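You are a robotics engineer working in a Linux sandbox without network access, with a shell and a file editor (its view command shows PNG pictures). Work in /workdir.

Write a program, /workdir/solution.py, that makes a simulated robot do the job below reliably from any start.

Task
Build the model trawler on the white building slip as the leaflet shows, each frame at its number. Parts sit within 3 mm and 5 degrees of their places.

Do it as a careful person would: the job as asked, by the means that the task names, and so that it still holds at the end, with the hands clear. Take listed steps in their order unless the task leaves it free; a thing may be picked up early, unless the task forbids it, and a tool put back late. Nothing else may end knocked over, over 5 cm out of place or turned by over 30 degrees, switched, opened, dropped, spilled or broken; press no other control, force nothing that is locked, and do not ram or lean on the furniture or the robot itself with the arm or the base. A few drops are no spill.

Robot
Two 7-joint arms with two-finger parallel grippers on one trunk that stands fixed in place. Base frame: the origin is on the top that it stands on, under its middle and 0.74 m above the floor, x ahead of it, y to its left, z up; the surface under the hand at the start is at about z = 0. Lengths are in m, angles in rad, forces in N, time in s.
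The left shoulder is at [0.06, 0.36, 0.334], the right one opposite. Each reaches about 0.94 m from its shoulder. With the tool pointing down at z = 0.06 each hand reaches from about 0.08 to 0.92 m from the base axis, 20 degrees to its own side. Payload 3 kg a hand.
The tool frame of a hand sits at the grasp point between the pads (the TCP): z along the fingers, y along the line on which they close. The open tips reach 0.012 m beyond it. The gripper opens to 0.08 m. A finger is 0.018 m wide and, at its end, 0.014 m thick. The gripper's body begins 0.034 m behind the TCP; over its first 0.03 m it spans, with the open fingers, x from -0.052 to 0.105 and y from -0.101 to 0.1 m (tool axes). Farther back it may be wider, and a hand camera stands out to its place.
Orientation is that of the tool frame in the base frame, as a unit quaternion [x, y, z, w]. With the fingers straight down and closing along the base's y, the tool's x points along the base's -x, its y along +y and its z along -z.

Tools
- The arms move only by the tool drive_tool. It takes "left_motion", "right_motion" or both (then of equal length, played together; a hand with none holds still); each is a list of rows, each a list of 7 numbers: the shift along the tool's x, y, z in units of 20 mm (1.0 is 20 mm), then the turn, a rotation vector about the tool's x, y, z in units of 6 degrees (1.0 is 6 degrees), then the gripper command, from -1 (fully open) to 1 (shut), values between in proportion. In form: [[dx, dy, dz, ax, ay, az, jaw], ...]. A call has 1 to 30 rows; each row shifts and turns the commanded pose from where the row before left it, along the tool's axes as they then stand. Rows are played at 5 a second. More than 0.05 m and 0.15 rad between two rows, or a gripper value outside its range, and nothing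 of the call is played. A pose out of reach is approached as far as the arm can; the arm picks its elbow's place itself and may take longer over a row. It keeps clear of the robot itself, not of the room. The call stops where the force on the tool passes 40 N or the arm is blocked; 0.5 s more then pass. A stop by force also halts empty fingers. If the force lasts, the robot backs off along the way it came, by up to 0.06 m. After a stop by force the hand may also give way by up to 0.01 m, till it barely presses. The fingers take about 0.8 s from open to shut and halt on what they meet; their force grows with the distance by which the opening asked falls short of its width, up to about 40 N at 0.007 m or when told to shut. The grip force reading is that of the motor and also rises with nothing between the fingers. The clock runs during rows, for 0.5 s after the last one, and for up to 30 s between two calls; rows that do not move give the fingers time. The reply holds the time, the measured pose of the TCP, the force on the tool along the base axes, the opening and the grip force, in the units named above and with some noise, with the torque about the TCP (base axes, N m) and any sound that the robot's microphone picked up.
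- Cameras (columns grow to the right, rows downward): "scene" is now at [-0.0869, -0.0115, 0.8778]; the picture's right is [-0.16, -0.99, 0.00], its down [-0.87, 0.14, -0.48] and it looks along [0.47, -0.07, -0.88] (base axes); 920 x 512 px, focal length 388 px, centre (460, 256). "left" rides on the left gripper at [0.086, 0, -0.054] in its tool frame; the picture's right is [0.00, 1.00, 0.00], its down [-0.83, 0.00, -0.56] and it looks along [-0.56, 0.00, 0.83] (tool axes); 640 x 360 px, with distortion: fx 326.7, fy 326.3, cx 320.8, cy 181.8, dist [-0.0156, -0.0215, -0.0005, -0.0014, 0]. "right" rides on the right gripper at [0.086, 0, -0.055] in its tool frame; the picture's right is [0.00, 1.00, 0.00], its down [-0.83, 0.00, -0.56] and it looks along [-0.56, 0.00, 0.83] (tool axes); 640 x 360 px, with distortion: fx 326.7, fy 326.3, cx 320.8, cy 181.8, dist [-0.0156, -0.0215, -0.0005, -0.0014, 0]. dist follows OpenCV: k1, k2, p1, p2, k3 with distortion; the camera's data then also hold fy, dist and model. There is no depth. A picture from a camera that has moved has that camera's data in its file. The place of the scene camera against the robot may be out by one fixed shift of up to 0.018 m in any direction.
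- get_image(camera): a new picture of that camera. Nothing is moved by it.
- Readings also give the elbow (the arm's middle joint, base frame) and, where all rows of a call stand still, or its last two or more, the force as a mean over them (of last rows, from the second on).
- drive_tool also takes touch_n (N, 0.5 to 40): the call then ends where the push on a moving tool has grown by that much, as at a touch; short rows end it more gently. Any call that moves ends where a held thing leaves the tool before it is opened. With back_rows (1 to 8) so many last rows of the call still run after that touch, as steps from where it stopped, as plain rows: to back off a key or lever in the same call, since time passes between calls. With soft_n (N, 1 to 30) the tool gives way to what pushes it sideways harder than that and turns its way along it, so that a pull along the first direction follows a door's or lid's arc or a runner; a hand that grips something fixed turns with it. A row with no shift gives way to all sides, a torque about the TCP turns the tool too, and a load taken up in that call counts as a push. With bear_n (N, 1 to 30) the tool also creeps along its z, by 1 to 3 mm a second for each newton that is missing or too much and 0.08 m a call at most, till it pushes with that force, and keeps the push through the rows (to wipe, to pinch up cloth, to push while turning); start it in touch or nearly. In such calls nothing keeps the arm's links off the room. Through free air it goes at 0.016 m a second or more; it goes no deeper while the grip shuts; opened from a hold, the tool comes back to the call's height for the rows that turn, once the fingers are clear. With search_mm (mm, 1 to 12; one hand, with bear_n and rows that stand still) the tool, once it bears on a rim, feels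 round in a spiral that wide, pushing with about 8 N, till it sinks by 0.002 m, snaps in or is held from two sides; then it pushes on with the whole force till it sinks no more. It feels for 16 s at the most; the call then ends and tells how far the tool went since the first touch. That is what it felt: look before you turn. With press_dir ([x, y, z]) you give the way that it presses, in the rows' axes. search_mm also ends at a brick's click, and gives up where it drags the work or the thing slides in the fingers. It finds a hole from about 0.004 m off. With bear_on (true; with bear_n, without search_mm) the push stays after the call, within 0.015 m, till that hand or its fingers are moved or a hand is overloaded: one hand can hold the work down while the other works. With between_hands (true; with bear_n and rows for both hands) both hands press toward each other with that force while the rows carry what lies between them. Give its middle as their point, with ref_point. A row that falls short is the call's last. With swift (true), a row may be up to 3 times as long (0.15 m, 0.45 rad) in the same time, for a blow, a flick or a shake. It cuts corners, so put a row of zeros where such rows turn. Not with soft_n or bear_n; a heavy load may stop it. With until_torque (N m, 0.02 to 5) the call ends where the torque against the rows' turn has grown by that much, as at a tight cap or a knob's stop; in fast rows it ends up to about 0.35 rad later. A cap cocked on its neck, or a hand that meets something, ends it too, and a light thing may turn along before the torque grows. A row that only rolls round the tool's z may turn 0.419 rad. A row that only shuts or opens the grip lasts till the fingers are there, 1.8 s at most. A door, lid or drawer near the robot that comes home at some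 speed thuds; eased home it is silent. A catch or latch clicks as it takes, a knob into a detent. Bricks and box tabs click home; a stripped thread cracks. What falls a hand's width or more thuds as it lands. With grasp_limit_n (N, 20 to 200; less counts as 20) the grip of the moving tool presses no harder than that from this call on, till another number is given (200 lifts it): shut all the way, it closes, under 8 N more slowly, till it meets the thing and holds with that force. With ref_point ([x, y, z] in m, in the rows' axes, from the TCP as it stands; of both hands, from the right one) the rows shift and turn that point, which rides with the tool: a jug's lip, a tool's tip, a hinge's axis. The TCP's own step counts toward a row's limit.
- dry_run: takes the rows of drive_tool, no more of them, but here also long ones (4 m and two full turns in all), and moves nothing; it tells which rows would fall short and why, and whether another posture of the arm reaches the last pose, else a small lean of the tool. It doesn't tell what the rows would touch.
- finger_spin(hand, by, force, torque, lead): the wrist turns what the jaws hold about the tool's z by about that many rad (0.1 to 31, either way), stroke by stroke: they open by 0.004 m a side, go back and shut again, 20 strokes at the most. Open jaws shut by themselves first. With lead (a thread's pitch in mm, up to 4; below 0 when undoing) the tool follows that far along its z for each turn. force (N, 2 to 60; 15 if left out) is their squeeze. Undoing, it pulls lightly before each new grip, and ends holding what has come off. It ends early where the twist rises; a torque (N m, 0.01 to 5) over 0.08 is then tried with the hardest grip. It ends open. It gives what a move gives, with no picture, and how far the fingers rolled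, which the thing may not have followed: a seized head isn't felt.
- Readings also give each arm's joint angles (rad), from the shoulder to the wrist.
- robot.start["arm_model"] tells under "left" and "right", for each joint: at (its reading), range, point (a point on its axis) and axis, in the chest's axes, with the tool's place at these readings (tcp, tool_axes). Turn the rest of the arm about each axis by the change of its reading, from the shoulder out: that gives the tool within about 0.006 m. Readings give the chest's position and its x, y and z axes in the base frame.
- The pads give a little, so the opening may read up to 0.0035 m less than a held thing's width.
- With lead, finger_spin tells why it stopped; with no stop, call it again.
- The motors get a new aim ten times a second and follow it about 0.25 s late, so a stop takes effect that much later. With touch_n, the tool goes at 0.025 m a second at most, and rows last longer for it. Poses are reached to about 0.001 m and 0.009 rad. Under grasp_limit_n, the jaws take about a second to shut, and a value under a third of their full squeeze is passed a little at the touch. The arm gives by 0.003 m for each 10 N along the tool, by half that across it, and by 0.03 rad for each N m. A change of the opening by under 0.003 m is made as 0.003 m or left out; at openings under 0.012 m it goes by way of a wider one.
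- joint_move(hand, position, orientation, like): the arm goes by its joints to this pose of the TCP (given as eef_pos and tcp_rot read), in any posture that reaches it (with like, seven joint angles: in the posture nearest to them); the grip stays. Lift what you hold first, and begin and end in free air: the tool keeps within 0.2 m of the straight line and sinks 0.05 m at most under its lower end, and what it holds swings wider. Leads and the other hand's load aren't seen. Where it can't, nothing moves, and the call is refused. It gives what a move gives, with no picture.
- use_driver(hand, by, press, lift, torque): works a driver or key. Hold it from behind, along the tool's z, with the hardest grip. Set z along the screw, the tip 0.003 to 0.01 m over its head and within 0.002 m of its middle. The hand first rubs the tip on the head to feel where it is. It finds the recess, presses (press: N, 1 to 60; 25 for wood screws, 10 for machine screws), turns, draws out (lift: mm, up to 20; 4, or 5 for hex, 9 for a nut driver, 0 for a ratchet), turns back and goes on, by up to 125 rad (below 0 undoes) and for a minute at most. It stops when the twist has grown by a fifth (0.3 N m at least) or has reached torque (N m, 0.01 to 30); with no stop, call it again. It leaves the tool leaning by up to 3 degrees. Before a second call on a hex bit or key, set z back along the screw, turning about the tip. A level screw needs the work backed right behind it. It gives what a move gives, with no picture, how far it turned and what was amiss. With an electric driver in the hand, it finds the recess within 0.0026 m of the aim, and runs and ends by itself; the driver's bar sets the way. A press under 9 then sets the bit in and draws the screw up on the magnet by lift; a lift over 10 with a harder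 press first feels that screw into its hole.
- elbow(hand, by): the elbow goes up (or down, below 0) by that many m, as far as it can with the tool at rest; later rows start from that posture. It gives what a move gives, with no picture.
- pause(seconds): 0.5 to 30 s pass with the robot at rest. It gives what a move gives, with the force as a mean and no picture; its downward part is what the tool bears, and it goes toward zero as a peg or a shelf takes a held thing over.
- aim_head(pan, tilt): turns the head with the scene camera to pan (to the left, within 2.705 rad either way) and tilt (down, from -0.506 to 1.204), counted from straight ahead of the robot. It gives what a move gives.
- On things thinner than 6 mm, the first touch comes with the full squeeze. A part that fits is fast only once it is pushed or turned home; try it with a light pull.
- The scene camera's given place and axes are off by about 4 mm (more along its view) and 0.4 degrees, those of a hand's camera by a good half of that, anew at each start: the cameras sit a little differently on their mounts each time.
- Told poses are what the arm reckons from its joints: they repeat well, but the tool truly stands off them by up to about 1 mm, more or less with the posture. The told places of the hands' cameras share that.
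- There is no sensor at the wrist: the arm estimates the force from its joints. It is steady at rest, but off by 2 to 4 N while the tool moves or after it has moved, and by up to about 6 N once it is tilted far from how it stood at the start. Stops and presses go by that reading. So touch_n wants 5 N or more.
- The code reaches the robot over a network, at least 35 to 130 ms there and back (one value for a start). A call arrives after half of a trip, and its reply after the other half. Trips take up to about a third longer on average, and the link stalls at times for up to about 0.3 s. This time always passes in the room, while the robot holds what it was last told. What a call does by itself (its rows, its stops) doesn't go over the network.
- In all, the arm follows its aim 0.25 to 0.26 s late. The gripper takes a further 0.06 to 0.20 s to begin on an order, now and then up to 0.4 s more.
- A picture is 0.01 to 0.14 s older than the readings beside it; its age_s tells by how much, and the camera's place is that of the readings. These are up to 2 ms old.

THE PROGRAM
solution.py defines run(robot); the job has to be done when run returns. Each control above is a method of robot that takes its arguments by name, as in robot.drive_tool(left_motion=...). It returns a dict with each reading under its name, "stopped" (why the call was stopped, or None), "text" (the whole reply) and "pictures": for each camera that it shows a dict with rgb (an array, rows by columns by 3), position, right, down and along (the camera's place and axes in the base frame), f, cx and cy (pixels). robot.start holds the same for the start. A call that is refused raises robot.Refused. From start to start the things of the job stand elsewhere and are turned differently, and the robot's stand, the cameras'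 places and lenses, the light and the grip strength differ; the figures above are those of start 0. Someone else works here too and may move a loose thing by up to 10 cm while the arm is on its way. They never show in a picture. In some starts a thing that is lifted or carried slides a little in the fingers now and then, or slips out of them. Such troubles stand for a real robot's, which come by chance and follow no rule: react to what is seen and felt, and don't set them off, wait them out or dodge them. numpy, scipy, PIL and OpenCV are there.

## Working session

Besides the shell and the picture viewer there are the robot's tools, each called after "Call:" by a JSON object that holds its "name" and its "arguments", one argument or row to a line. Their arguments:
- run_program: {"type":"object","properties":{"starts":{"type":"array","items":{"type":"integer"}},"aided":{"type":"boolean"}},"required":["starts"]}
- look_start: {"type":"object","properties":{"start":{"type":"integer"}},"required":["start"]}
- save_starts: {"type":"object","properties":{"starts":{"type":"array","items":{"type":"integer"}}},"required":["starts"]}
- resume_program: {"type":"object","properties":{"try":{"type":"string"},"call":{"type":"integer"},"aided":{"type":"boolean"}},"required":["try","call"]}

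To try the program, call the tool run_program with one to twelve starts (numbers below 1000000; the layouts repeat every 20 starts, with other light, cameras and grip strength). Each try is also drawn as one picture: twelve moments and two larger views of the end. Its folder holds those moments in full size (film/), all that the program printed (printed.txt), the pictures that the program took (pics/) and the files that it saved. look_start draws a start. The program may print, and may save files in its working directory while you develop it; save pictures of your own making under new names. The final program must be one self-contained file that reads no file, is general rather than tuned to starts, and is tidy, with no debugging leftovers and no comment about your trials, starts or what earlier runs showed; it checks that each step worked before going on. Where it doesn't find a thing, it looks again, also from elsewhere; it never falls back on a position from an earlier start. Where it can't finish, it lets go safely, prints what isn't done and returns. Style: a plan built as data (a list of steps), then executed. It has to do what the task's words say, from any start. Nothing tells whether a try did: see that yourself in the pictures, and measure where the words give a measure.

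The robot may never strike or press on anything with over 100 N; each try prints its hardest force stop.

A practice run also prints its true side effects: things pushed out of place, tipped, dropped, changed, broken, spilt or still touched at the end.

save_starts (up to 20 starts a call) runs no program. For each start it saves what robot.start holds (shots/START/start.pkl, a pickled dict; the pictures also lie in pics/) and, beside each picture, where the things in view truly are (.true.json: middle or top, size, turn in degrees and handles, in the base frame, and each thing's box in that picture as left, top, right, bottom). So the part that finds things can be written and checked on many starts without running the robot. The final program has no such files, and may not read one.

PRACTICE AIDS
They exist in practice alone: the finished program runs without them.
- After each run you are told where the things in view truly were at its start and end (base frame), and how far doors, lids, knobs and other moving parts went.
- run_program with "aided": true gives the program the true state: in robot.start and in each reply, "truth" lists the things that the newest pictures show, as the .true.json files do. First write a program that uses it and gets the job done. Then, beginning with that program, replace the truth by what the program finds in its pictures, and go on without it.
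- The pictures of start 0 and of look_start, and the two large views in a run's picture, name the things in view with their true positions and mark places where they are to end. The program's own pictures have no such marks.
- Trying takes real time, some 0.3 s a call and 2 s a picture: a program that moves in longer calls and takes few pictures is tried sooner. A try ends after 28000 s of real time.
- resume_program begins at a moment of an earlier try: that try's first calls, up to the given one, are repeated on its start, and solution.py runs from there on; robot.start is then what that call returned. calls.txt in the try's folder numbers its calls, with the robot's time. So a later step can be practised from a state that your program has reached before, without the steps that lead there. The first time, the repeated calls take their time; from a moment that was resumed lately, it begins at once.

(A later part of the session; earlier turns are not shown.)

View /workdir/runs/026_start26/film.png

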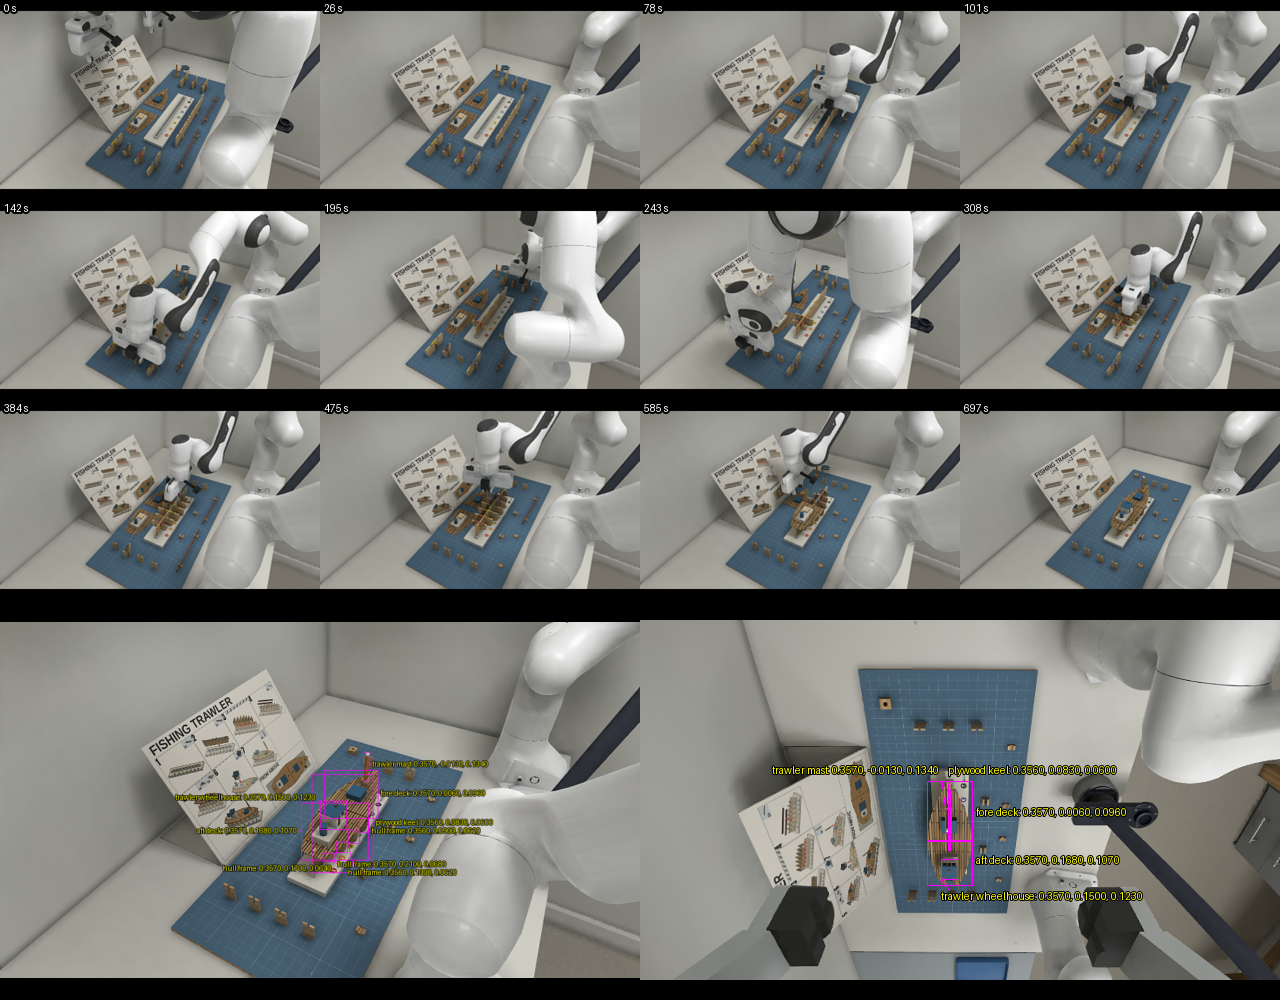

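```bash
cd /workdir/dev && cat build.sh && wc -l src/*.py && cat src/00_head.py src/10_shapes.py
```

```text
#!/bin/bash
# build.sh [final]
cd /workdir/dev
if [ "$1" = final ]; then cat src/*.py > ../solution.py; else (cat src/*.py debug.py; echo '_hook()'; [ -n "$1" ] && cat $1) > ../solution.py; fi
python3 -c "compile(open('/workdir/solution.py').read(),'s','exec')"; wc -l ../solution.py
   105 src/00_head.py
   312 src/10_shapes.py
   322 src/20_vision.py
   181 src/30_search.py
    64 src/40_arm.py
   267 src/50_hand.py
   196 src/60_parts.py
   273 src/70_site.py
   253 src/75_choice.py
   300 src/80_work.py
    51 src/90_plan.py
  2324 total
"""Builds the model trawler on its slip with two arms and their hand cameras.

Lengths are in mm, angles in degrees unless said otherwise, poses are 4x4
matrices. Boat axes: x to the bow, y to port, z up from the top of the slip.
"""
import itertools
import math
from dataclasses import dataclass, field, replace
from functools import cached_property

import cv2
import numpy as np
from scipy.ndimage import gaussian_filter1d, maximum_filter1d
from scipy.spatial.distance import cdist
from scipy.spatial.transform import Rotation

RNG = np.random.default_rng(0)
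EX, EY, EZ = np.eye(3)
DOWN = np.diag([-1.0, 1.0, -1.0])


class Trouble(Exception):
    """Something did not work; the step may be tried again."""


class Blocked(Trouble):
    """A step cannot be done now; other steps may clear its way."""


# ---------------------------------------------------------------- geometry

def pose(p=(0, 0, 0), R=np.eye(3)):
    T = np.eye(4)
    T[:3, :3], T[:3, 3] = R, p
    return T


def poses(p, R):
    T = np.tile(np.eye(4), (len(p), 1, 1))
    T[:, :3, :3], T[:, :3, 3] = R, p
    return T


def rot(axis, angle):
    return Rotation.from_rotvec(np.asarray(axis, float) * math.radians(angle)).as_matrix()


def rotvec(R):
    return np.degrees(Rotation.from_matrix(R).as_rotvec())


def from_rotvec(v):
    return Rotation.from_rotvec(np.radians(v)).as_matrix()


def inv(T):
    return pose(-T[:3, :3].T @ T[:3, 3], T[:3, :3].T)


def apply(T, points):
    return np.asarray(points, float) @ T[:3, :3].T + T[:3, 3]


def apply_each(many, points):
    return points @ many[:, :3, :3].transpose(0, 2, 1) + many[:, None, :3, 3]


def shifted(T, by):
    T = T.copy()
    T[..., :3, 3] += by
    return T


def turned(T, R, about):
    return pose(about, R) @ pose(-about) @ T


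def turn_onto(a, b):
    """The least rotation that takes one direction into another."""
    return Rotation.align_vectors([b], [a])[0].as_matrix()


def wrap(angle):
    return (angle + 180) % 360 - 180


def nudge(x):
    """The pose for three shifts and a rotation vector."""
    return pose(x[:3], from_rotvec(x[3:]))


def gap(A, B):
    """Distance and angle between two poses."""
    return np.linalg.norm(A[:3, 3] - B[:3, 3]), np.linalg.norm(rotvec(A[:3, :3] @ B[:3, :3].T))


def unit(v):
    return v / (np.linalg.norm(v, axis=-1, keepdims=True) + 1e-12)


def tool_down(yaw, pitch=0.0):
    """Tool axes; at yaw 0 the camera is on the robot's side, and pitch raises it."""
    return rot(EZ, yaw) @ rot(EY, pitch) @ DOWN


# ------------------------------------------------------------------ shapes

# A paint's tints (log red/green, log blue/green) run from pale to full, with a scatter around that line.
# Its log brightness against white lies between the last two numbers.
PAINTS = {
    "mat": ((-0.22, 0.18), (-0.30, 0.22), 0.025, -1.5, -0.5),
    "white": ((0.01, -0.04), (-0.01, 0.03), 0.025, -0.8, 0.1),
    "wood": ((0.09, -0.15), (0.16, -0.33), 0.025, -1.6, -0.1),
    "deck": ((0.17, -0.22), (0.24, -0.38), 0.025, -1.5, -0.3),
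    "brown": ((0.17, -0.01), (0.42, -0.24), 0.035, -2.2, -0.5),
    "spar": ((0.27, -0.31), (0.38, -0.54), 0.030, -1.5, -0.8),
    "navy": ((-0.30, 0.21), (-0.52, 0.29), 0.025, -1.7, -0.7),
    "brass": ((0.14, -0.40), (0.22, -0.78), 0.030, -1.3, -0.2),
    "glass": ((-0.03, 0.02), (-0.20, 0.16), 0.025, -1.6, -1.0),
    "door": ((0.08, -0.06), (0.20, -0.14), 0.025, -1.8, -1.1),
    "black": ((0.00, 0.00), (-0.04, 0.06), 0.025, -2.2, -0.9),
    "red": ((0.30, 0.00), (1.05, -0.11), 0.035, -1.3, -0.3),
    "orange": ((0.26, -0.20), (0.50, -0.85), 0.045, -1.0, -0.1),
    "yellow": ((0.06, -0.42), (0.12, -1.30), 0.025, -1.3, -0.1),
    "green": ((-0.15, -0.14), (-0.57, -0.60), 0.040, -1.3, -0.3),
    "blue": ((-0.27, 0.28), (-0.64, 0.45), 0.025, -1.1, -0.2),
    "purple": ((0.09, 0.20), (0.40, 0.70), 0.035, -1.1, -0.2),
}
PAINT_NO = {name: i for i, name in enumerate(PAINTS)}
UNKNOWN = PAINT_NO[None] = len(PAINTS)
LABELS = ("red", "orange", "yellow", "green", "blue", "purple", "black")


def rect(a0, a1, b0, b1):
    return [(a0, b0), (a1, b0), (a1, b1), (a0, b1)]


def circle(a, b, radius, n=16):
    return [(a + radius * math.cos(t), b + radius * math.sin(t)) for t in np.arange(n) * 2 * math.pi / n]


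def mirrored(half, axis):
    """Closes an outline of which one half is given."""
    half = np.array(half, float)
    other = half[::-1].copy()
    other[:, axis] *= -1
    return np.vstack([half, other])


def lifted(outline, axis, level):
    return np.insert(np.array(outline, float), axis, level, axis=1)


def area_vector(corners):
    return np.cross(corners, np.roll(corners, -1, 0)).sum(0) / 2


class Shape:
    """A rigid thing as painted flat faces with their edges."""

    def __init__(self):
        self.faces, self.edges, self.solid = [], [], []

    def _face(self, corners, outward, paint, solid):
        normal = unit(area_vector(corners))
        self.faces.append((corners, normal * np.sign(normal @ outward), PAINT_NO[paint]))
        self.solid.append(solid)
        return len(self.faces) - 1

    def loft(self, low, high, paint):
        """The solid between two outlines with matching corners."""
        up = unit(area_vector(low))
        if up @ (high[0] - low[0]) < 0:
            low, high, up = low[::-1], high[::-1], -up
        bottom, top = self._face(low, -up, paint, True), self._face(high, up, paint, True)
        pairs = list(zip(range(len(low)), np.roll(range(len(low)), -1)))
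        sides = [self._face(np.array([low[i], low[j], high[j], high[i]]),
                            np.cross(low[j] - low[i], up), paint, True) for i, j in pairs]
        for i, j in pairs:
            self.edges += [(low[i], low[j], bottom, sides[i]), (high[i], high[j], top, sides[i]),
                           (low[j], high[j], sides[i], sides[j])]
        return self

    def prism(self, outline, axis, low, high, paint):
        return self.loft(lifted(outline, axis, low), lifted(outline, axis, high), paint)

    def box(self, x0, x1, y0, y1, z0, z1, paint):
        return self.prism(rect(x0, x1, y0, y1), 2, z0, z1, paint)

    def patch(self, outline, axis, level, side, paint):
        """A sticker, window or hole on a face that looks along side * axis."""
        corners = lifted(outline, axis, level + 0.05 * side)
        face = self._face(corners, side * np.eye(3)[axis], paint, False)
        self.edges += [(a, b, face, face) for a, b in zip(corners, np.roll(corners, -1, 0))]
        return self

    @cached_property
    def table(self):
        """Corners, each face's first corner, normals, edge ends, edge faces and which edges are sharp."""
        corners = np.vstack([f[0] for f in self.faces])
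        starts = np.cumsum([0] + [len(f[0]) for f in self.faces])
        normals = np.array([f[1] for f in self.faces])
        ends = np.array([e[:2] for e in self.edges])
        sides = np.array([e[2:] for e in self.edges])
        sharp = (sides[:, 0] == sides[:, 1]) | ((normals[sides[:, 0]] * normals[sides[:, 1]]).sum(1) < 0.75)
        return corners, starts, normals, ends, sides, sharp

    @cached_property
    def outline(self):
        """Points along the solid's edges."""
        points = np.vstack([a + np.linspace(0, 1, 2 + int(np.linalg.norm(b - a) / 6))[:, None] * (b - a)
                            for a, b, face, _ in self.edges if self.solid[face]])
        return points[np.unique(np.floor(points / 3.9), axis=0, return_index=True)[1]]

    @cached_property
    def skin(self):
        """Points along the solid's edges and over its faces."""
        points = [self.outline]
        for corners, normal, _ in itertools.compress(self.faces, self.solid):
            grid = grid_over(corners, normal, 1 + int(np.linalg.norm(area_vector(corners)) / 50))
            points.append(grid[lies_on(grid, corners, normal)])
        return np.vstack(points)

    @cached_property
    def middle(self):
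        return (self.outline.min(0) + self.outline.max(0)) / 2

    @cached_property
    def balance(self):
        """The centroid of the surface, which lies close to the centre of mass."""
        fans = np.array([(normal @ np.cross(a - corners[0], b - corners[0]) * np.sign(normal @ area_vector(corners)),
                          *(corners[0] + a + b) / 3)
                         for corners, normal, _ in itertools.compress(self.faces, self.solid)
                         for a, b in zip(corners[1:], corners[2:])])
        return np.average(fans[:, 1:], axis=0, weights=fans[:, 0])

    @cached_property
    def radius(self):
        return np.linalg.norm(self.outline - self.middle, axis=1).max()

    @cached_property
    def dabs(self):
        """Sample points of the painted surface with normals, paints and weights; small faces and rare paints count more."""
        rows = []
        for i, (corners, normal, paint) in enumerate(self.faces):
            area = np.linalg.norm(area_vector(corners))
            if paint == UNKNOWN or area < 1:
                continue
            points = grid_over(corners, normal)
            points = points[lies_on(points, corners, normal)]
            share = area / max(len(points), 1)
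            for j, (other, other_normal, _) in enumerate(self.faces):
                if j != i and (self.solid[i] or j > i and not self.solid[j]) and abs(normal @ other_normal) > 0.999:
                    points = points[~lies_on(points, other, other_normal)]
            rows += [(*p, *normal, paint, share, share / math.sqrt(max(area, 100))) for p in points]
        rows = np.array(rows)
        paints, areas, chances = rows[:, 6].astype(int), rows[:, 7], rows[:, 8]
        chances /= np.sqrt(np.bincount(paints, chances))[paints]
        weights = areas / chances / np.sqrt(np.bincount(paints, areas))[paints]
        pick = np.searchsorted(np.cumsum(chances) / chances.sum(), (np.arange(180) + 0.5) / 180)
        return rows[pick, :3], rows[pick, 3:6], paints[pick], weights[pick] / weights[pick].sum()


def flat_outline(corners, normal):
    """A face's corners in its own plane, with the plane's axes."""
    along = unit(corners[1] - corners[0])
    axes = np.array([along, np.cross(normal, along)])
    return ((corners - corners[0]) @ axes.T).astype(np.float32), axes


def grid_over(corners, normal, count=233):
    """Evenly spread points over the rectangle around a face."""
    outline, axes = flat_outline(corners, normal)
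    shares = np.c_[(np.arange(count) + 0.5) / count, np.arange(count) * 0.618034 % 1]
    return (outline.min(0) + shares * np.ptp(outline, axis=0)) @ axes + corners[0]


def lies_on(points, corners, normal):
    outline, axes = flat_outline(corners, normal)
    on = np.abs((points - corners[0]) @ normal) < 0.2
    on[on] = [cv2.pointPolygonTest(outline, p, False) > 0 for p in ((points[on] - corners[0]) @ axes.T).tolist()]
    return on


STATIONS = [-110 + 40 * k for k in range(7)]
TABS = (-130, -10, 30, 150)
PLUG, HATCH, SOCKET = -50.8, 65.0, 113.3
FUNNEL = -41.4  # from the plug
SHEER = 60.0    # height of the tops of keel, frames and stringers over the slip
PLAY = 0.4      # clearance on each side of a joint
SLOT = 2 + PLAY
FRAMES = ((34, 36, 4.0), (43, 44, 4.0), (50, 48, 4.0), (54, 48, 4.0), (47, 48, 4.0), (38, 48, 3.0), (22, 46, 2.3))


def board_shape():
    return Shape().box(-380, 380, -180, 180, -10, 0, None).patch(rect(-380, 380, -180, 180), 2, 0, 1, "mat")


def leaflet_shape():
    """The sheet, facing -x, with its two large pictures of the boat. Origin: the middle of its foot."""
    s = Shape().box(0, 3, -210, 210, 0, 300, None)
    s.patch([(-24, 38), (-24, 62), (-45, 71), (-104, 79), (-150, 70), (-196, 50), (-150, 29), (-104, 21), (-45, 28)],
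            0, 0, -1, "deck")
    s.patch([(148, 77), (135, 85), (95, 77), (60, 58), (48, 46), (75, 47), (135, 68)], 0, 0, -1, "deck")
    return s.patch(rect(-85, -63, 39, 61), 0, -0.1, -1, "navy").patch(rect(-145, -124, 40, 60), 0, -0.1, -1, "navy")


def slip_shape():
    s = Shape().box(-170, 170, -45, 45, -16, 0, "white").box(-147.5, 147.5, -8.8, 8.8, 0, 10, "white")
    s.patch(rect(-140.5, 140.5, -SLOT, SLOT), 2, 10, 1, None)
    for x, label in zip(STATIONS, LABELS):
        s.patch(circle(x, -33, 7.4), 2, 0, 1, label)
    return s


def keel_shape():
    """Origin: the middle of the top edge."""
    cuts = [(x, [(SLOT, 0), (SLOT, -24), (-SLOT, -24), (-SLOT, 0)]) for x in STATIONS]
    cuts += [(x, [(5, 0), (5, 5.5), (3.5, 7), (-3.5, 7), (-5, 5.5), (-5, 0)]) for x in TABS]
    top = [(x + dx, z) for x, cut in sorted(cuts, reverse=True) for dx, z in cut]
    outline = [(-140, -60), (140, -60), (140, -48), (160, -30), (175, 0)] + top + [(-140, 0)]
    return Shape().prism(outline, 1, -2, 2, "wood")


def frame_shape(k):
    """Origin: the middle of the top edge."""
    half, height, power = FRAMES[k]
    side = [(half * math.sin(t) ** (2 / power), -height * math.cos(t) ** (2 / power))
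            for t in np.radians([3, 10, 22, 35, 48, 60, 72, 83])]
    notch = [(23.9, 0), (23.9, -10), (18.1, -10), (18.1, 0)] if k < 6 else []
    s = Shape().prism(mirrored([(SLOT, -24), (SLOT, -height)] + side + [(half, 0)] + notch, 0), 0, -2, 2, "wood")
    s.patch(rect(-2, 2, -16, 16), 2, 0, 1, LABELS[k])
    for face in (-1, 1):
        s.patch(circle(0, -11, 7.5), 0, 2 * face, face, LABELS[k])
    return s


def stringer_shape():
    """Origin: its centre."""
    return Shape().box(-112.5, 112.5, -2.5, 2.5, -5, 5, "brown")


def deck_shape(half_outline, tabs, origin):
    s = Shape().prism(mirrored(half_outline, 1) - (origin, 0), 2, 0, 4, "deck")
    for x in tabs:
        s.patch(rect(x - origin - 5 - PLAY, x - origin + 5 + PLAY, -SLOT, SLOT), 2, 4, 1, None)
    return s


def aft_deck_shape():
    """Origin: the underside below the plug for the wheelhouse."""
    s = deck_shape([(-143, 22), (-110, 37), (-70, 45.5), (-30, 52), (9.2, 53.7)], TABS[:2], PLUG)
    s.box(-57.4, 22.8, -20, 20, 4, 18, "white").prism(circle(FUNNEL, 0, 8), 2, 18, 42.5, "navy")
    s.box(-11.8, 11.8, -10, 10, 18, 23.5, "wood")
    return s.loft(lifted(rect(-11.8, 11.8, -10, 10), 2, 23.5), lifted(rect(-10.3, 10.3, -8.5, 8.5), 2, 25), "wood")


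def fore_deck_shape():
    """Origin: the underside below the hatch."""
    s = deck_shape([(11, 54.8), (50, 50), (90, 41), (130, 26), (178, 3)], TABS[2:], HATCH)
    s.box(-19, 19, -18, 18, 4, 18.5, "navy").prism(circle(SOCKET - HATCH, 0, 8), 2, 4, 20, "wood")
    return s.patch(circle(SOCKET - HATCH, 0, 5.4), 2, 20, 1, None)


def wheelhouse_shape():
    """Origin: 17 mm above the middle of its foot."""
    s = Shape().box(-18, 18, -18, 18, -17, 13, "white").box(-21, 21, -20, 20, 13, 15.7, "navy")
    s.prism(circle(10, 0, 2.6, 8), 2, 15.7, 20.7, "brass").patch(rect(-12.5, 12.5, -10.5, 10.5), 2, -17, -1, None)
    for y in (-11.2, 0, 11.2):
        s.patch(rect(y - 4.5, y + 4.5, -0.3, 9.5), 0, 18, 1, "glass")
    for side in (-1, 1):
        s.patch(rect(1.2, 14, -0.3, 9.5), 1, 18 * side, side, "glass")
        s.patch(rect(-14, -3, -14, 9.5), 1, 18 * side, side, "door")
    return s


def mast_shape():
    """Origin: 62 mm above its foot."""
    s = Shape()
    profile = [(-0.5, 4, "spar"), (15.5, 4, "spar"), (16, 5, "spar"), (52, 5, "spar"), (84.5, 3.5, "white"),
               (85, 4.3, "white"), (89, 4.3, "white"), (91.5, 2.2, None)]
    for (z0, r0, paint), (z1, r1, _) in zip(profile, profile[1:]):
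        s.loft(lifted(circle(0, 0, r0), 2, z0 - 62), lifted(circle(0, 0, r1), 2, z1 - 62), paint)
    return s


def finger_shape():
    """What the camera sees of the finger on the tool's +y side, its pad at y = 0."""
    s = Shape().box(-9.5, 9.5, 0, 9, -7, 9.5, "black").box(-9.5, 9.5, 9, 14.5, -7, 9.5, None)
    s.loft(lifted(rect(-10, 10, 1, 16), 2, -5), lifted(rect(-11, 11, 1, 27), 2, -22), None)
    return s.box(-11, 11, 1, 28, -36, -22, None)


def blocks(*boxes, paint="wood"):
    s = Shape()
    for box in boxes:
        s.box(*box, paint)
    return s


FINGER = finger_shape()
KEEL_STAND = blocks(*[(x - 10, x + 10, y - 3, y + 3, -60, -46) for x in (-80, 80) for y in (-5.5, 5.5)])
FRAME_STAND = blocks((-12, -SLOT, -2, 2, -50, -10), (SLOT, 12, -2, 2, -50, -10), (-SLOT, SLOT, -2, 2, -50, -24))
STRINGER_STAND = blocks(*[(x - 6, x + 6, y - 2.5, y + 2.5, -10, 1) for x in (-79, 79) for y in (-5.7, 5.7)])
MAST_STAND = blocks((-11, 11, -11, 11, -62, -48))


@dataclass(eq=False)
class Thing:
    shape: Shape
    pose: np.ndarray = None


def fingers_at(tool, opening):
    return [Thing(FINGER, tool @ pose(R=rot(EZ, turn)) @ pose((0, opening / 2, 0))) for turn in (0, 180)]
```

```bash
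cd /workdir/dev && cat src/20_vision.py
```

```text
# ------------------------------------------------------------------ vision

NEAR = 8.0  # nothing nearer to the lens is drawn


def clipped(corners):
    """The part of a polygon (camera axes) that lies beyond NEAR."""
    kept = []
    for a, b in zip(corners, np.roll(corners, -1, 0)):
        if a[2] >= NEAR:
            kept.append(a)
        if (a[2] >= NEAR) != (b[2] >= NEAR):
            kept.append(a + (b - a) * (NEAR - a[2]) / (b[2] - a[2]))
    return np.array(kept)


class Camera:
    """What is learnt about one hand camera: its true place on its mount and its colour cast."""

    def __init__(self):
        self.offset = np.eye(4)
        self.casts = []

    @property
    def cast(self):
        return np.median(self.casts[:6], axis=0)


class Lens:
    """A pinhole camera that can draw things."""

    def __init__(self, place, focal, centre, size):
        self.told, self.fingers = place, []
        self.focal, self.centre, self.size = np.array(focal), np.array(centre), np.array(size)

    @property
    def pose(self):
        return self.told

    def pixels(self, points):
        """Picture places of points in camera axes."""
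        return points[..., :2] / np.maximum(points[..., 2:], 1e-3) * self.focal + self.centre

    def inside(self, px, margin=0):
        return ((px >= margin) & (px <= self.size - 1 - margin)).all(-1)

    def shows(self, shape, T):
        return self.inside(self.pixels(apply(inv(self.pose) @ T, shape.outline))).mean() > 0.15

    def index(self, px):
        px = np.clip(np.rint(px), 0, self.size - 1).astype(np.intp)
        return px[..., 1], px[..., 0]

    def render(self, things, under=None):
        """Inverse depth, paint and face number of each pixel, drawn over an earlier rendering if one is given."""
        if under is None:
            shape = tuple(self.size[::-1])
            under = np.zeros(shape, np.float32), np.full(shape, UNKNOWN, np.int8), np.zeros(shape, np.int32)
            things = self.fingers + list(things)
        nearness, paints, faces = (layer.copy() for layer in under)
        number = faces.max()
        for thing in things:
            T = inv(self.pose) @ thing.pose
            corners, starts, normals = thing.shape.table[:3]
            corners, normals = apply(T, corners), normals @ T[:3, :3].T
            offsets = (corners[starts[:-1]] * normals).sum(1)
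            for i in np.flatnonzero(offsets < -1e-3):
                polygon = corners[starts[i]:starts[i + 1]]
                if polygon[:, 2].min() < NEAR:
                    polygon = clipped(polygon)
                    if len(polygon) < 3:
                        continue
                px = self.pixels(polygon)
                low = np.maximum(np.floor(px.min(0)), 0).astype(int)
                high = np.minimum(np.ceil(px.max(0)) + 1, self.size).astype(int)
                if (high <= low).any():
                    continue
                mask = np.zeros(tuple((high - low)[::-1]), np.uint8)
                cv2.fillPoly(mask, [np.rint((px - low) * 16).astype(np.int32)], 1, shift=4)
                slope = normals[i] / offsets[i]
                x, y = ((np.arange(low[k], high[k]) - self.centre[k]) / self.focal[k] * slope[k] for k in (0, 1))
                near = np.clip(y[:, None] + x + slope[2], 1 / polygon[:, 2].max(), 1 / polygon[:, 2].min())
                window = np.s_[low[1]:high[1], low[0]:high[0]]
                front = (mask > 0) & (near > nearness[window])
                nearness[window][front] = near[front]
                paints[window][front] = thing.shape.faces[i][2]
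                faces[window][front] = number + 1 + i
            number += len(normals)
        return nearness, paints, faces


class View(Lens):
    """One undistorted picture from a hand camera."""

    def __init__(self, picture, camera, hand_pose, opening):
        axes = Rotation.from_matrix(np.array([picture[k] for k in ("right", "down", "along")], float).T)
        rgb = np.asarray(picture["rgb"], np.float32)
        super().__init__(pose(np.array(picture["position"]) * 1000, axes.as_matrix()),
                         (picture["f"], picture.get("fy", picture["f"])), (picture["cx"], picture["cy"]),
                         rgb.shape[1::-1])
        self.camera, self.hand_pose = camera, hand_pose
        K = np.array([[self.focal[0], 0, self.centre[0]], [0, self.focal[1], self.centre[1]], [0, 0, 1]])
        maps = cv2.initUndistortRectifyMap(K, np.array(picture.get("dist", [0] * 5), float), None, K,
                                           tuple(self.size), cv2.CV_32FC1)
        self.rgb = np.clip(cv2.remap(rgb, *maps, cv2.INTER_CUBIC, borderMode=cv2.BORDER_REPLICATE), 0, 255)
        self.fingers = fingers_at(hand_pose, opening)
        tint = self._tint()[::3, ::3].reshape(-1, 3)
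        grey = tint[np.abs(tint[:, :2]).max(1) < 0.22]
        if len(grey) > 100:
            camera.casts.append(np.median(grey[grey[:, 2] >= np.median(grey[:, 2]), :2], axis=0))

    def _tint(self):
        logs = np.log(cv2.GaussianBlur(self.rgb, (0, 0), 0.7) + 4)
        return np.dstack([logs[..., 0] - logs[..., 1], logs[..., 2] - logs[..., 1], logs.mean(2)])

    @property
    def pose(self):
        return self.told @ self.camera.offset

    @cached_property
    def tint(self):
        """Tints without the colour cast; brightness against white, judged by the lightest pixels or the mat."""
        tint = self._tint() - np.float32([*self.camera.cast, 0])
        mat = tint[..., 2][np.abs(tint[..., :2] - np.mean(PAINTS["mat"][:2], 0)).max(2) < 0.05]
        tint[..., 2] -= max(np.percentile(tint[..., 2], 97), np.percentile(mat, 75) + 0.6 if len(mat) > 5000 else 0)
        return tint

    @cached_property
    def misfit(self):
        """For each paint, how much worse than the best paint it fits each pixel; last, an unknown paint."""
        a, b, light = self.tint.transpose(2, 0, 1).copy()
        costs = []
        for (a0, b0), (a1, b1), radius, dark, bright in PAINTS.values():
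            da, db = a1 - a0, b1 - b0
            share = np.clip(((a - a0) * da + (b - b0) * db) / (da * da + db * db), 0, 1)
            off = ((a - a0 - share * da) ** 2 + (b - b0 - share * db) ** 2) / radius ** 2
            costs.append(3 * np.log1p((off + ((light - np.clip(light, dark, bright)) / 0.15) ** 2) / 4))
        costs = np.array(costs)
        costs -= costs.min(0)
        return np.concatenate([costs, np.full_like(costs[:1], 1.0)]).astype(np.float16)

    def edge_points(self, thing, layers):
        """Points on the thing's visible edges (camera axes), their picture normals and the paints on both sides."""
        T = inv(self.pose) @ thing.pose
        corners, starts, normals, ends, sides, sharp = thing.shape.table
        facing = ((apply(T, corners[starts[:-1]]) * (normals @ T[:3, :3].T)).sum(1) < 0)[sides]
        ends = apply(T, ends[(facing[:, 0] != facing[:, 1]) | (facing[:, 0] & sharp)])
        length = np.linalg.norm(ends[:, 1] - ends[:, 0], axis=1)
        counts = np.ceil(length * self.focal[0] / np.maximum(ends[..., 2].min(1), 40) / 2).astype(int)
        edge = np.repeat(np.arange(len(ends)), counts)
        share = (np.arange(len(edge)) - np.repeat(np.cumsum(counts) - counts, counts) + 0.5) / counts[edge]
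        along = (ends[:, 1] - ends[:, 0])[edge]
        points = ends[edge, 0] + share[:, None] * along
        px = self.pixels(points)
        step = self.pixels(points + along / counts[edge, None] * 0.01) - px
        travelled = np.cumsum(np.minimum(np.linalg.norm(step, axis=1) * 100, 4)) // 4
        across = unit(step)[:, ::-1] * (1, -1)
        nearness, paints, faces = layers
        a, b = self.index(px - 1.6 * across), self.index(px + 1.6 * across)
        behind = 1 / np.maximum(np.minimum.reduce([nearness[a], nearness[b], nearness[self.index(px)]]), 1e-6)
        hidden = points[:, 2] > 1 / np.maximum(nearness[self.index(px)], 1e-6) + 10
        keep = (np.diff(travelled, prepend=-1) > 0) & (points[:, 2] > NEAR) & self.inside(px, 3)
        keep &= (faces[a] != faces[b]) & (points[:, 2] < behind + 1.0) & ~hidden
        return points[keep], across[keep], paints[a][keep], paints[b][keep]

    def profiles(self, px, across, paint_a, paint_b, reach):
        """Across each edge point, in half pixels: the picture's slope and how much it looks like that edge."""
        steps = np.arange(-2 * reach - 4, 2 * reach + 5) / 2
        line = px[:, None] + steps[:, None] * across[:, None]
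        beside = across[:, None, ::-1] * (1, -1)
        rgb = sum(cv2.remap(self.rgb, *np.float32(line + k * beside).transpose(2, 0, 1), cv2.INTER_LINEAR,
                            borderMode=cv2.BORDER_REPLICATE) for k in (-1.2, 0, 1.2)) / 3
        opponent = rgb @ np.float32([[0.2, 1, 0], [0.2, -1, -1], [0.2, 0, 1]])
        slope = np.linalg.norm(gaussian_filter1d(opponent, 1.4, axis=1, order=1), axis=2)
        contrast = slope / (gaussian_filter1d(rgb.mean(2), 4, axis=1) + 25)
        ridge = slope / (maximum_filter1d(slope, 7, axis=1) + 1e-6)
        index = self.index(line)
        like_a, like_b = (np.exp(-0.5 * self.misfit[(paint[:, None], *index)].astype(np.float32))
                          for paint in (paint_a, paint_b))

        def gate(like, like_other, paint, other, side):
            here, there = (np.s_[:, :-8], np.s_[:, 8:])[::side]
            known = (paint != UNKNOWN)[:, None]
            open_side = 1 - 0.6 * like_other[here] * (other != UNKNOWN)[:, None]
            return 0.15 + 0.85 * np.where(known, like[here], open_side)

        gates = gate(like_a, like_b, paint_a, paint_b, 1) * gate(like_b, like_a, paint_b, paint_a, -1)
        score = (contrast ** 2 / (contrast ** 2 + 0.012 ** 2) * ridge ** 4)[:, 4:-4] * gates
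        return slope[:, 4:-4], score * self.inside(line[:, 4:-4], 1)

    def jacobian(self, points, across, frame):
        """Pixels that edge points move across their edges per mm and degree of a nudge in the given frame."""
        F = inv(self.pose) @ frame
        lens = across * self.focal / points[:, 2:]
        push = np.c_[lens, -(lens * points[:, :2]).sum(1) / points[:, 2]]
        return np.c_[push @ F[:3, :3], np.radians(np.cross(points - F[:3, 3], push) @ F[:3, :3])]


def best_shift(J, slope, score, start, spread):
    """The parameters, with a prior around zero, that lay the edge points best on the edges in their profiles.

    The profiles were taken at `start`. Also returns the share of the points that found an edge,
    in which those count more that tell more about the parameters.
    """
    count, width = score.shape
    reach, rows = (width - 1) / 4, np.arange(count)
    J, start = J * spread, start / spread
    weight = min(1.0, 40 / count)

    def cell(x):
        return np.clip(np.rint(((x - start) @ J.T + reach) * 2), 0, width - 1).astype(np.intp)

    crowd = start[None]
    for blur in (reach / 2, reach / 3, reach / 5, 0.9, 0.6):
        merit = np.log(0.1 + gaussian_filter1d(maximum_filter1d(score, 1 + 2 * int(blur), axis=1), blur, axis=1))
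        merit[:, [0, -1]] = np.log(0.1)
        stride = np.linalg.cholesky(np.linalg.inv(np.eye(len(start)) + J.T @ J / count / blur ** 2))
        crowd = np.vstack([crowd, crowd[RNG.integers(len(crowd), size=700)]
                           + RNG.normal(size=(700, len(start))) @ stride.T * RNG.uniform(0.2, 1, (700, 1))])
        total = weight * merit[rows, cell(crowd)].sum(1) - (crowd ** 2).sum(1) / 2
        crowd = crowd[np.argsort(-total)[:12]]
    x = crowd[0]
    peaks = np.pad((slope[:, 1:-1] >= slope[:, :-2]) & (slope[:, 1:-1] > slope[:, 2:]), ((0, 0), (1, 1)))
    places = np.arange(width) / 2 - reach
    for blur in (1.0, 0.8, 0.6, 0.6, 0.6):
        expected = J @ (x - start)
        pull = score * peaks / (1 + ((places - expected[:, None]) / blur) ** 2) ** 2
        k = np.clip(pull.argmax(1), 1, width - 2)
        before, top, after = slope[rows, k - 1], slope[rows, k], slope[rows, k + 1]
        found = places[k] + np.clip((after - before) / (4 * (2 * top - before - after) + 1e-9), -0.3, 0.3)
        w = pull[rows, k] * weight / 0.5 ** 2
        information = np.eye(len(x)) + J.T @ (J * w[:, None])
        x = np.linalg.solve(information, J.T @ (w * (found + J @ start)))
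    support = np.minimum(1, 2.5 * score[rows, k]) * peaks[rows, k] * (np.abs(found - J @ (x - start)) < 1.2)
    leverage = (J @ np.linalg.inv(np.eye(len(x)) + J.T @ J) * J).sum(1)
    return x * spread, float(np.average(support, weights=leverage + leverage.mean() / 2))


@dataclass
class Fit:
    pose: np.ndarray
    change: np.ndarray = field(default_factory=lambda: np.zeros(6))
    support: float = 0.0    # share of the expected edges that the pictures show
    match: float = 0.0      # how well the pixels have the expected paints, 0 to 1
    points: int = 0
    square: bool = False    # it was taken to lie flat in one of its rests

    @property
    def merit(self):
        return (self.support + 0.06 * self.square) * math.sqrt(self.match)

    @property
    def sound(self):
        return self.support > 0.42 and self.match > 0.48 and self.points >= 30


def edge_evidence(view, things, under, reach):
    """Edge points of the things in one view with their normals and profiles; None if too few show."""
    layers = view.render(things, under)
    points, across, a, b = (np.concatenate(x) for x in zip(*(view.edge_points(t, layers) for t in things)))
    if len(points) < 6:
        return None
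    pick = RNG.permutation(len(points))[:700]
    points, across = points[pick], across[pick]
    return (points, across, *view.profiles(view.pixels(points), across, a[pick], b[pick], reach))


def paint_match(views, unders, things):
    """How well the things' paints show where they should: the mean over the paints, the worst counted twice."""
    sums = np.zeros((2, UNKNOWN + 1))
    for view, under in zip(views, unders):
        _, paints, faces = view.render(things, under)
        rows, columns = np.nonzero(faces > under[2].max())
        paint = paints[rows, columns]
        around = view.index(np.c_[columns, rows] + np.array([[(0, 0)], [(1, 0)], [(-1, 0)], [(0, 1)], [(0, -1)]]))
        like = np.exp(-0.5 * view.misfit[(paint, *around)].astype(np.float32).min(0))
        sums += [np.bincount(paint, w, UNKNOWN + 1) for w in (like, None)]
    shown = sums[1, :UNKNOWN] >= 25
    if not shown.any():
        return 0.0
    shares = sums[0, :UNKNOWN][shown] / sums[1, :UNKNOWN][shown]
    return float(np.r_[shares, shares.min()].mean())


def fit(things, views, scene, frame, spread, reaches=(12, 5, 3)):
    """Moves the things as one body, by a nudge of `frame` within `spread`, onto their edges in the views.

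    The scene holds what else is known to stand there. The result's pose is that of the moved frame.
    """
    spread = np.maximum(np.asarray(spread, float), 1e-3)
    unders = [view.render(scene) for view in views]
    x, result = np.zeros(6), Fit(frame)

    def moved():
        return [Thing(t.shape, frame @ nudge(x) @ inv(frame) @ t.pose) for t in things]

    for reach in reaches:
        pivot = pose(apply(frame, x[:3]), frame[:3, :3])
        seen = [(view, edge_evidence(view, moved(), under, reach)) for view, under in zip(views, unders)]
        seen = [(view.jacobian(e[0], e[1], pivot), e[2], e[3]) for view, e in seen if e]
        if not seen:
            return Fit(frame)
        x, support = best_shift(*(np.concatenate(column) for column in zip(*seen)), x, spread)
        result = Fit(frame @ nudge(x), x, support, points=sum(len(J) for J, _, _ in seen))
    result.match = paint_match(views, unders, moved())
    return result


def calibrate(camera, views, slip, scene):
    """Finds the camera's true place on its mount from views of the slip; returns the slip's pose for that hand."""
    spread = np.array([3, 3, 3, 0.3, 0.3, 0.3, 6, 6, 0.5, 0.15, 0.1, 1.5])
    start, x = slip.pose, np.zeros(12)
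    for reach in (16, 8, 4, 3):
        camera.offset, here = nudge(x[:6]), Thing(slip.shape, start @ nudge(x[6:]))
        seen = [(view, edge_evidence(view, [here], view.render(scene), reach)) for view in views]
        seen = [(np.c_[-view.jacobian(e[0], e[1], view.pose), view.jacobian(e[0], e[1], here.pose)], e[2], e[3])
                for view, e in seen if e]
        x, support = best_shift(*(np.concatenate(column) for column in zip(*seen)), x, spread)
    camera.offset = nudge(x[:6])
    return start @ nudge(x[6:]), support
```

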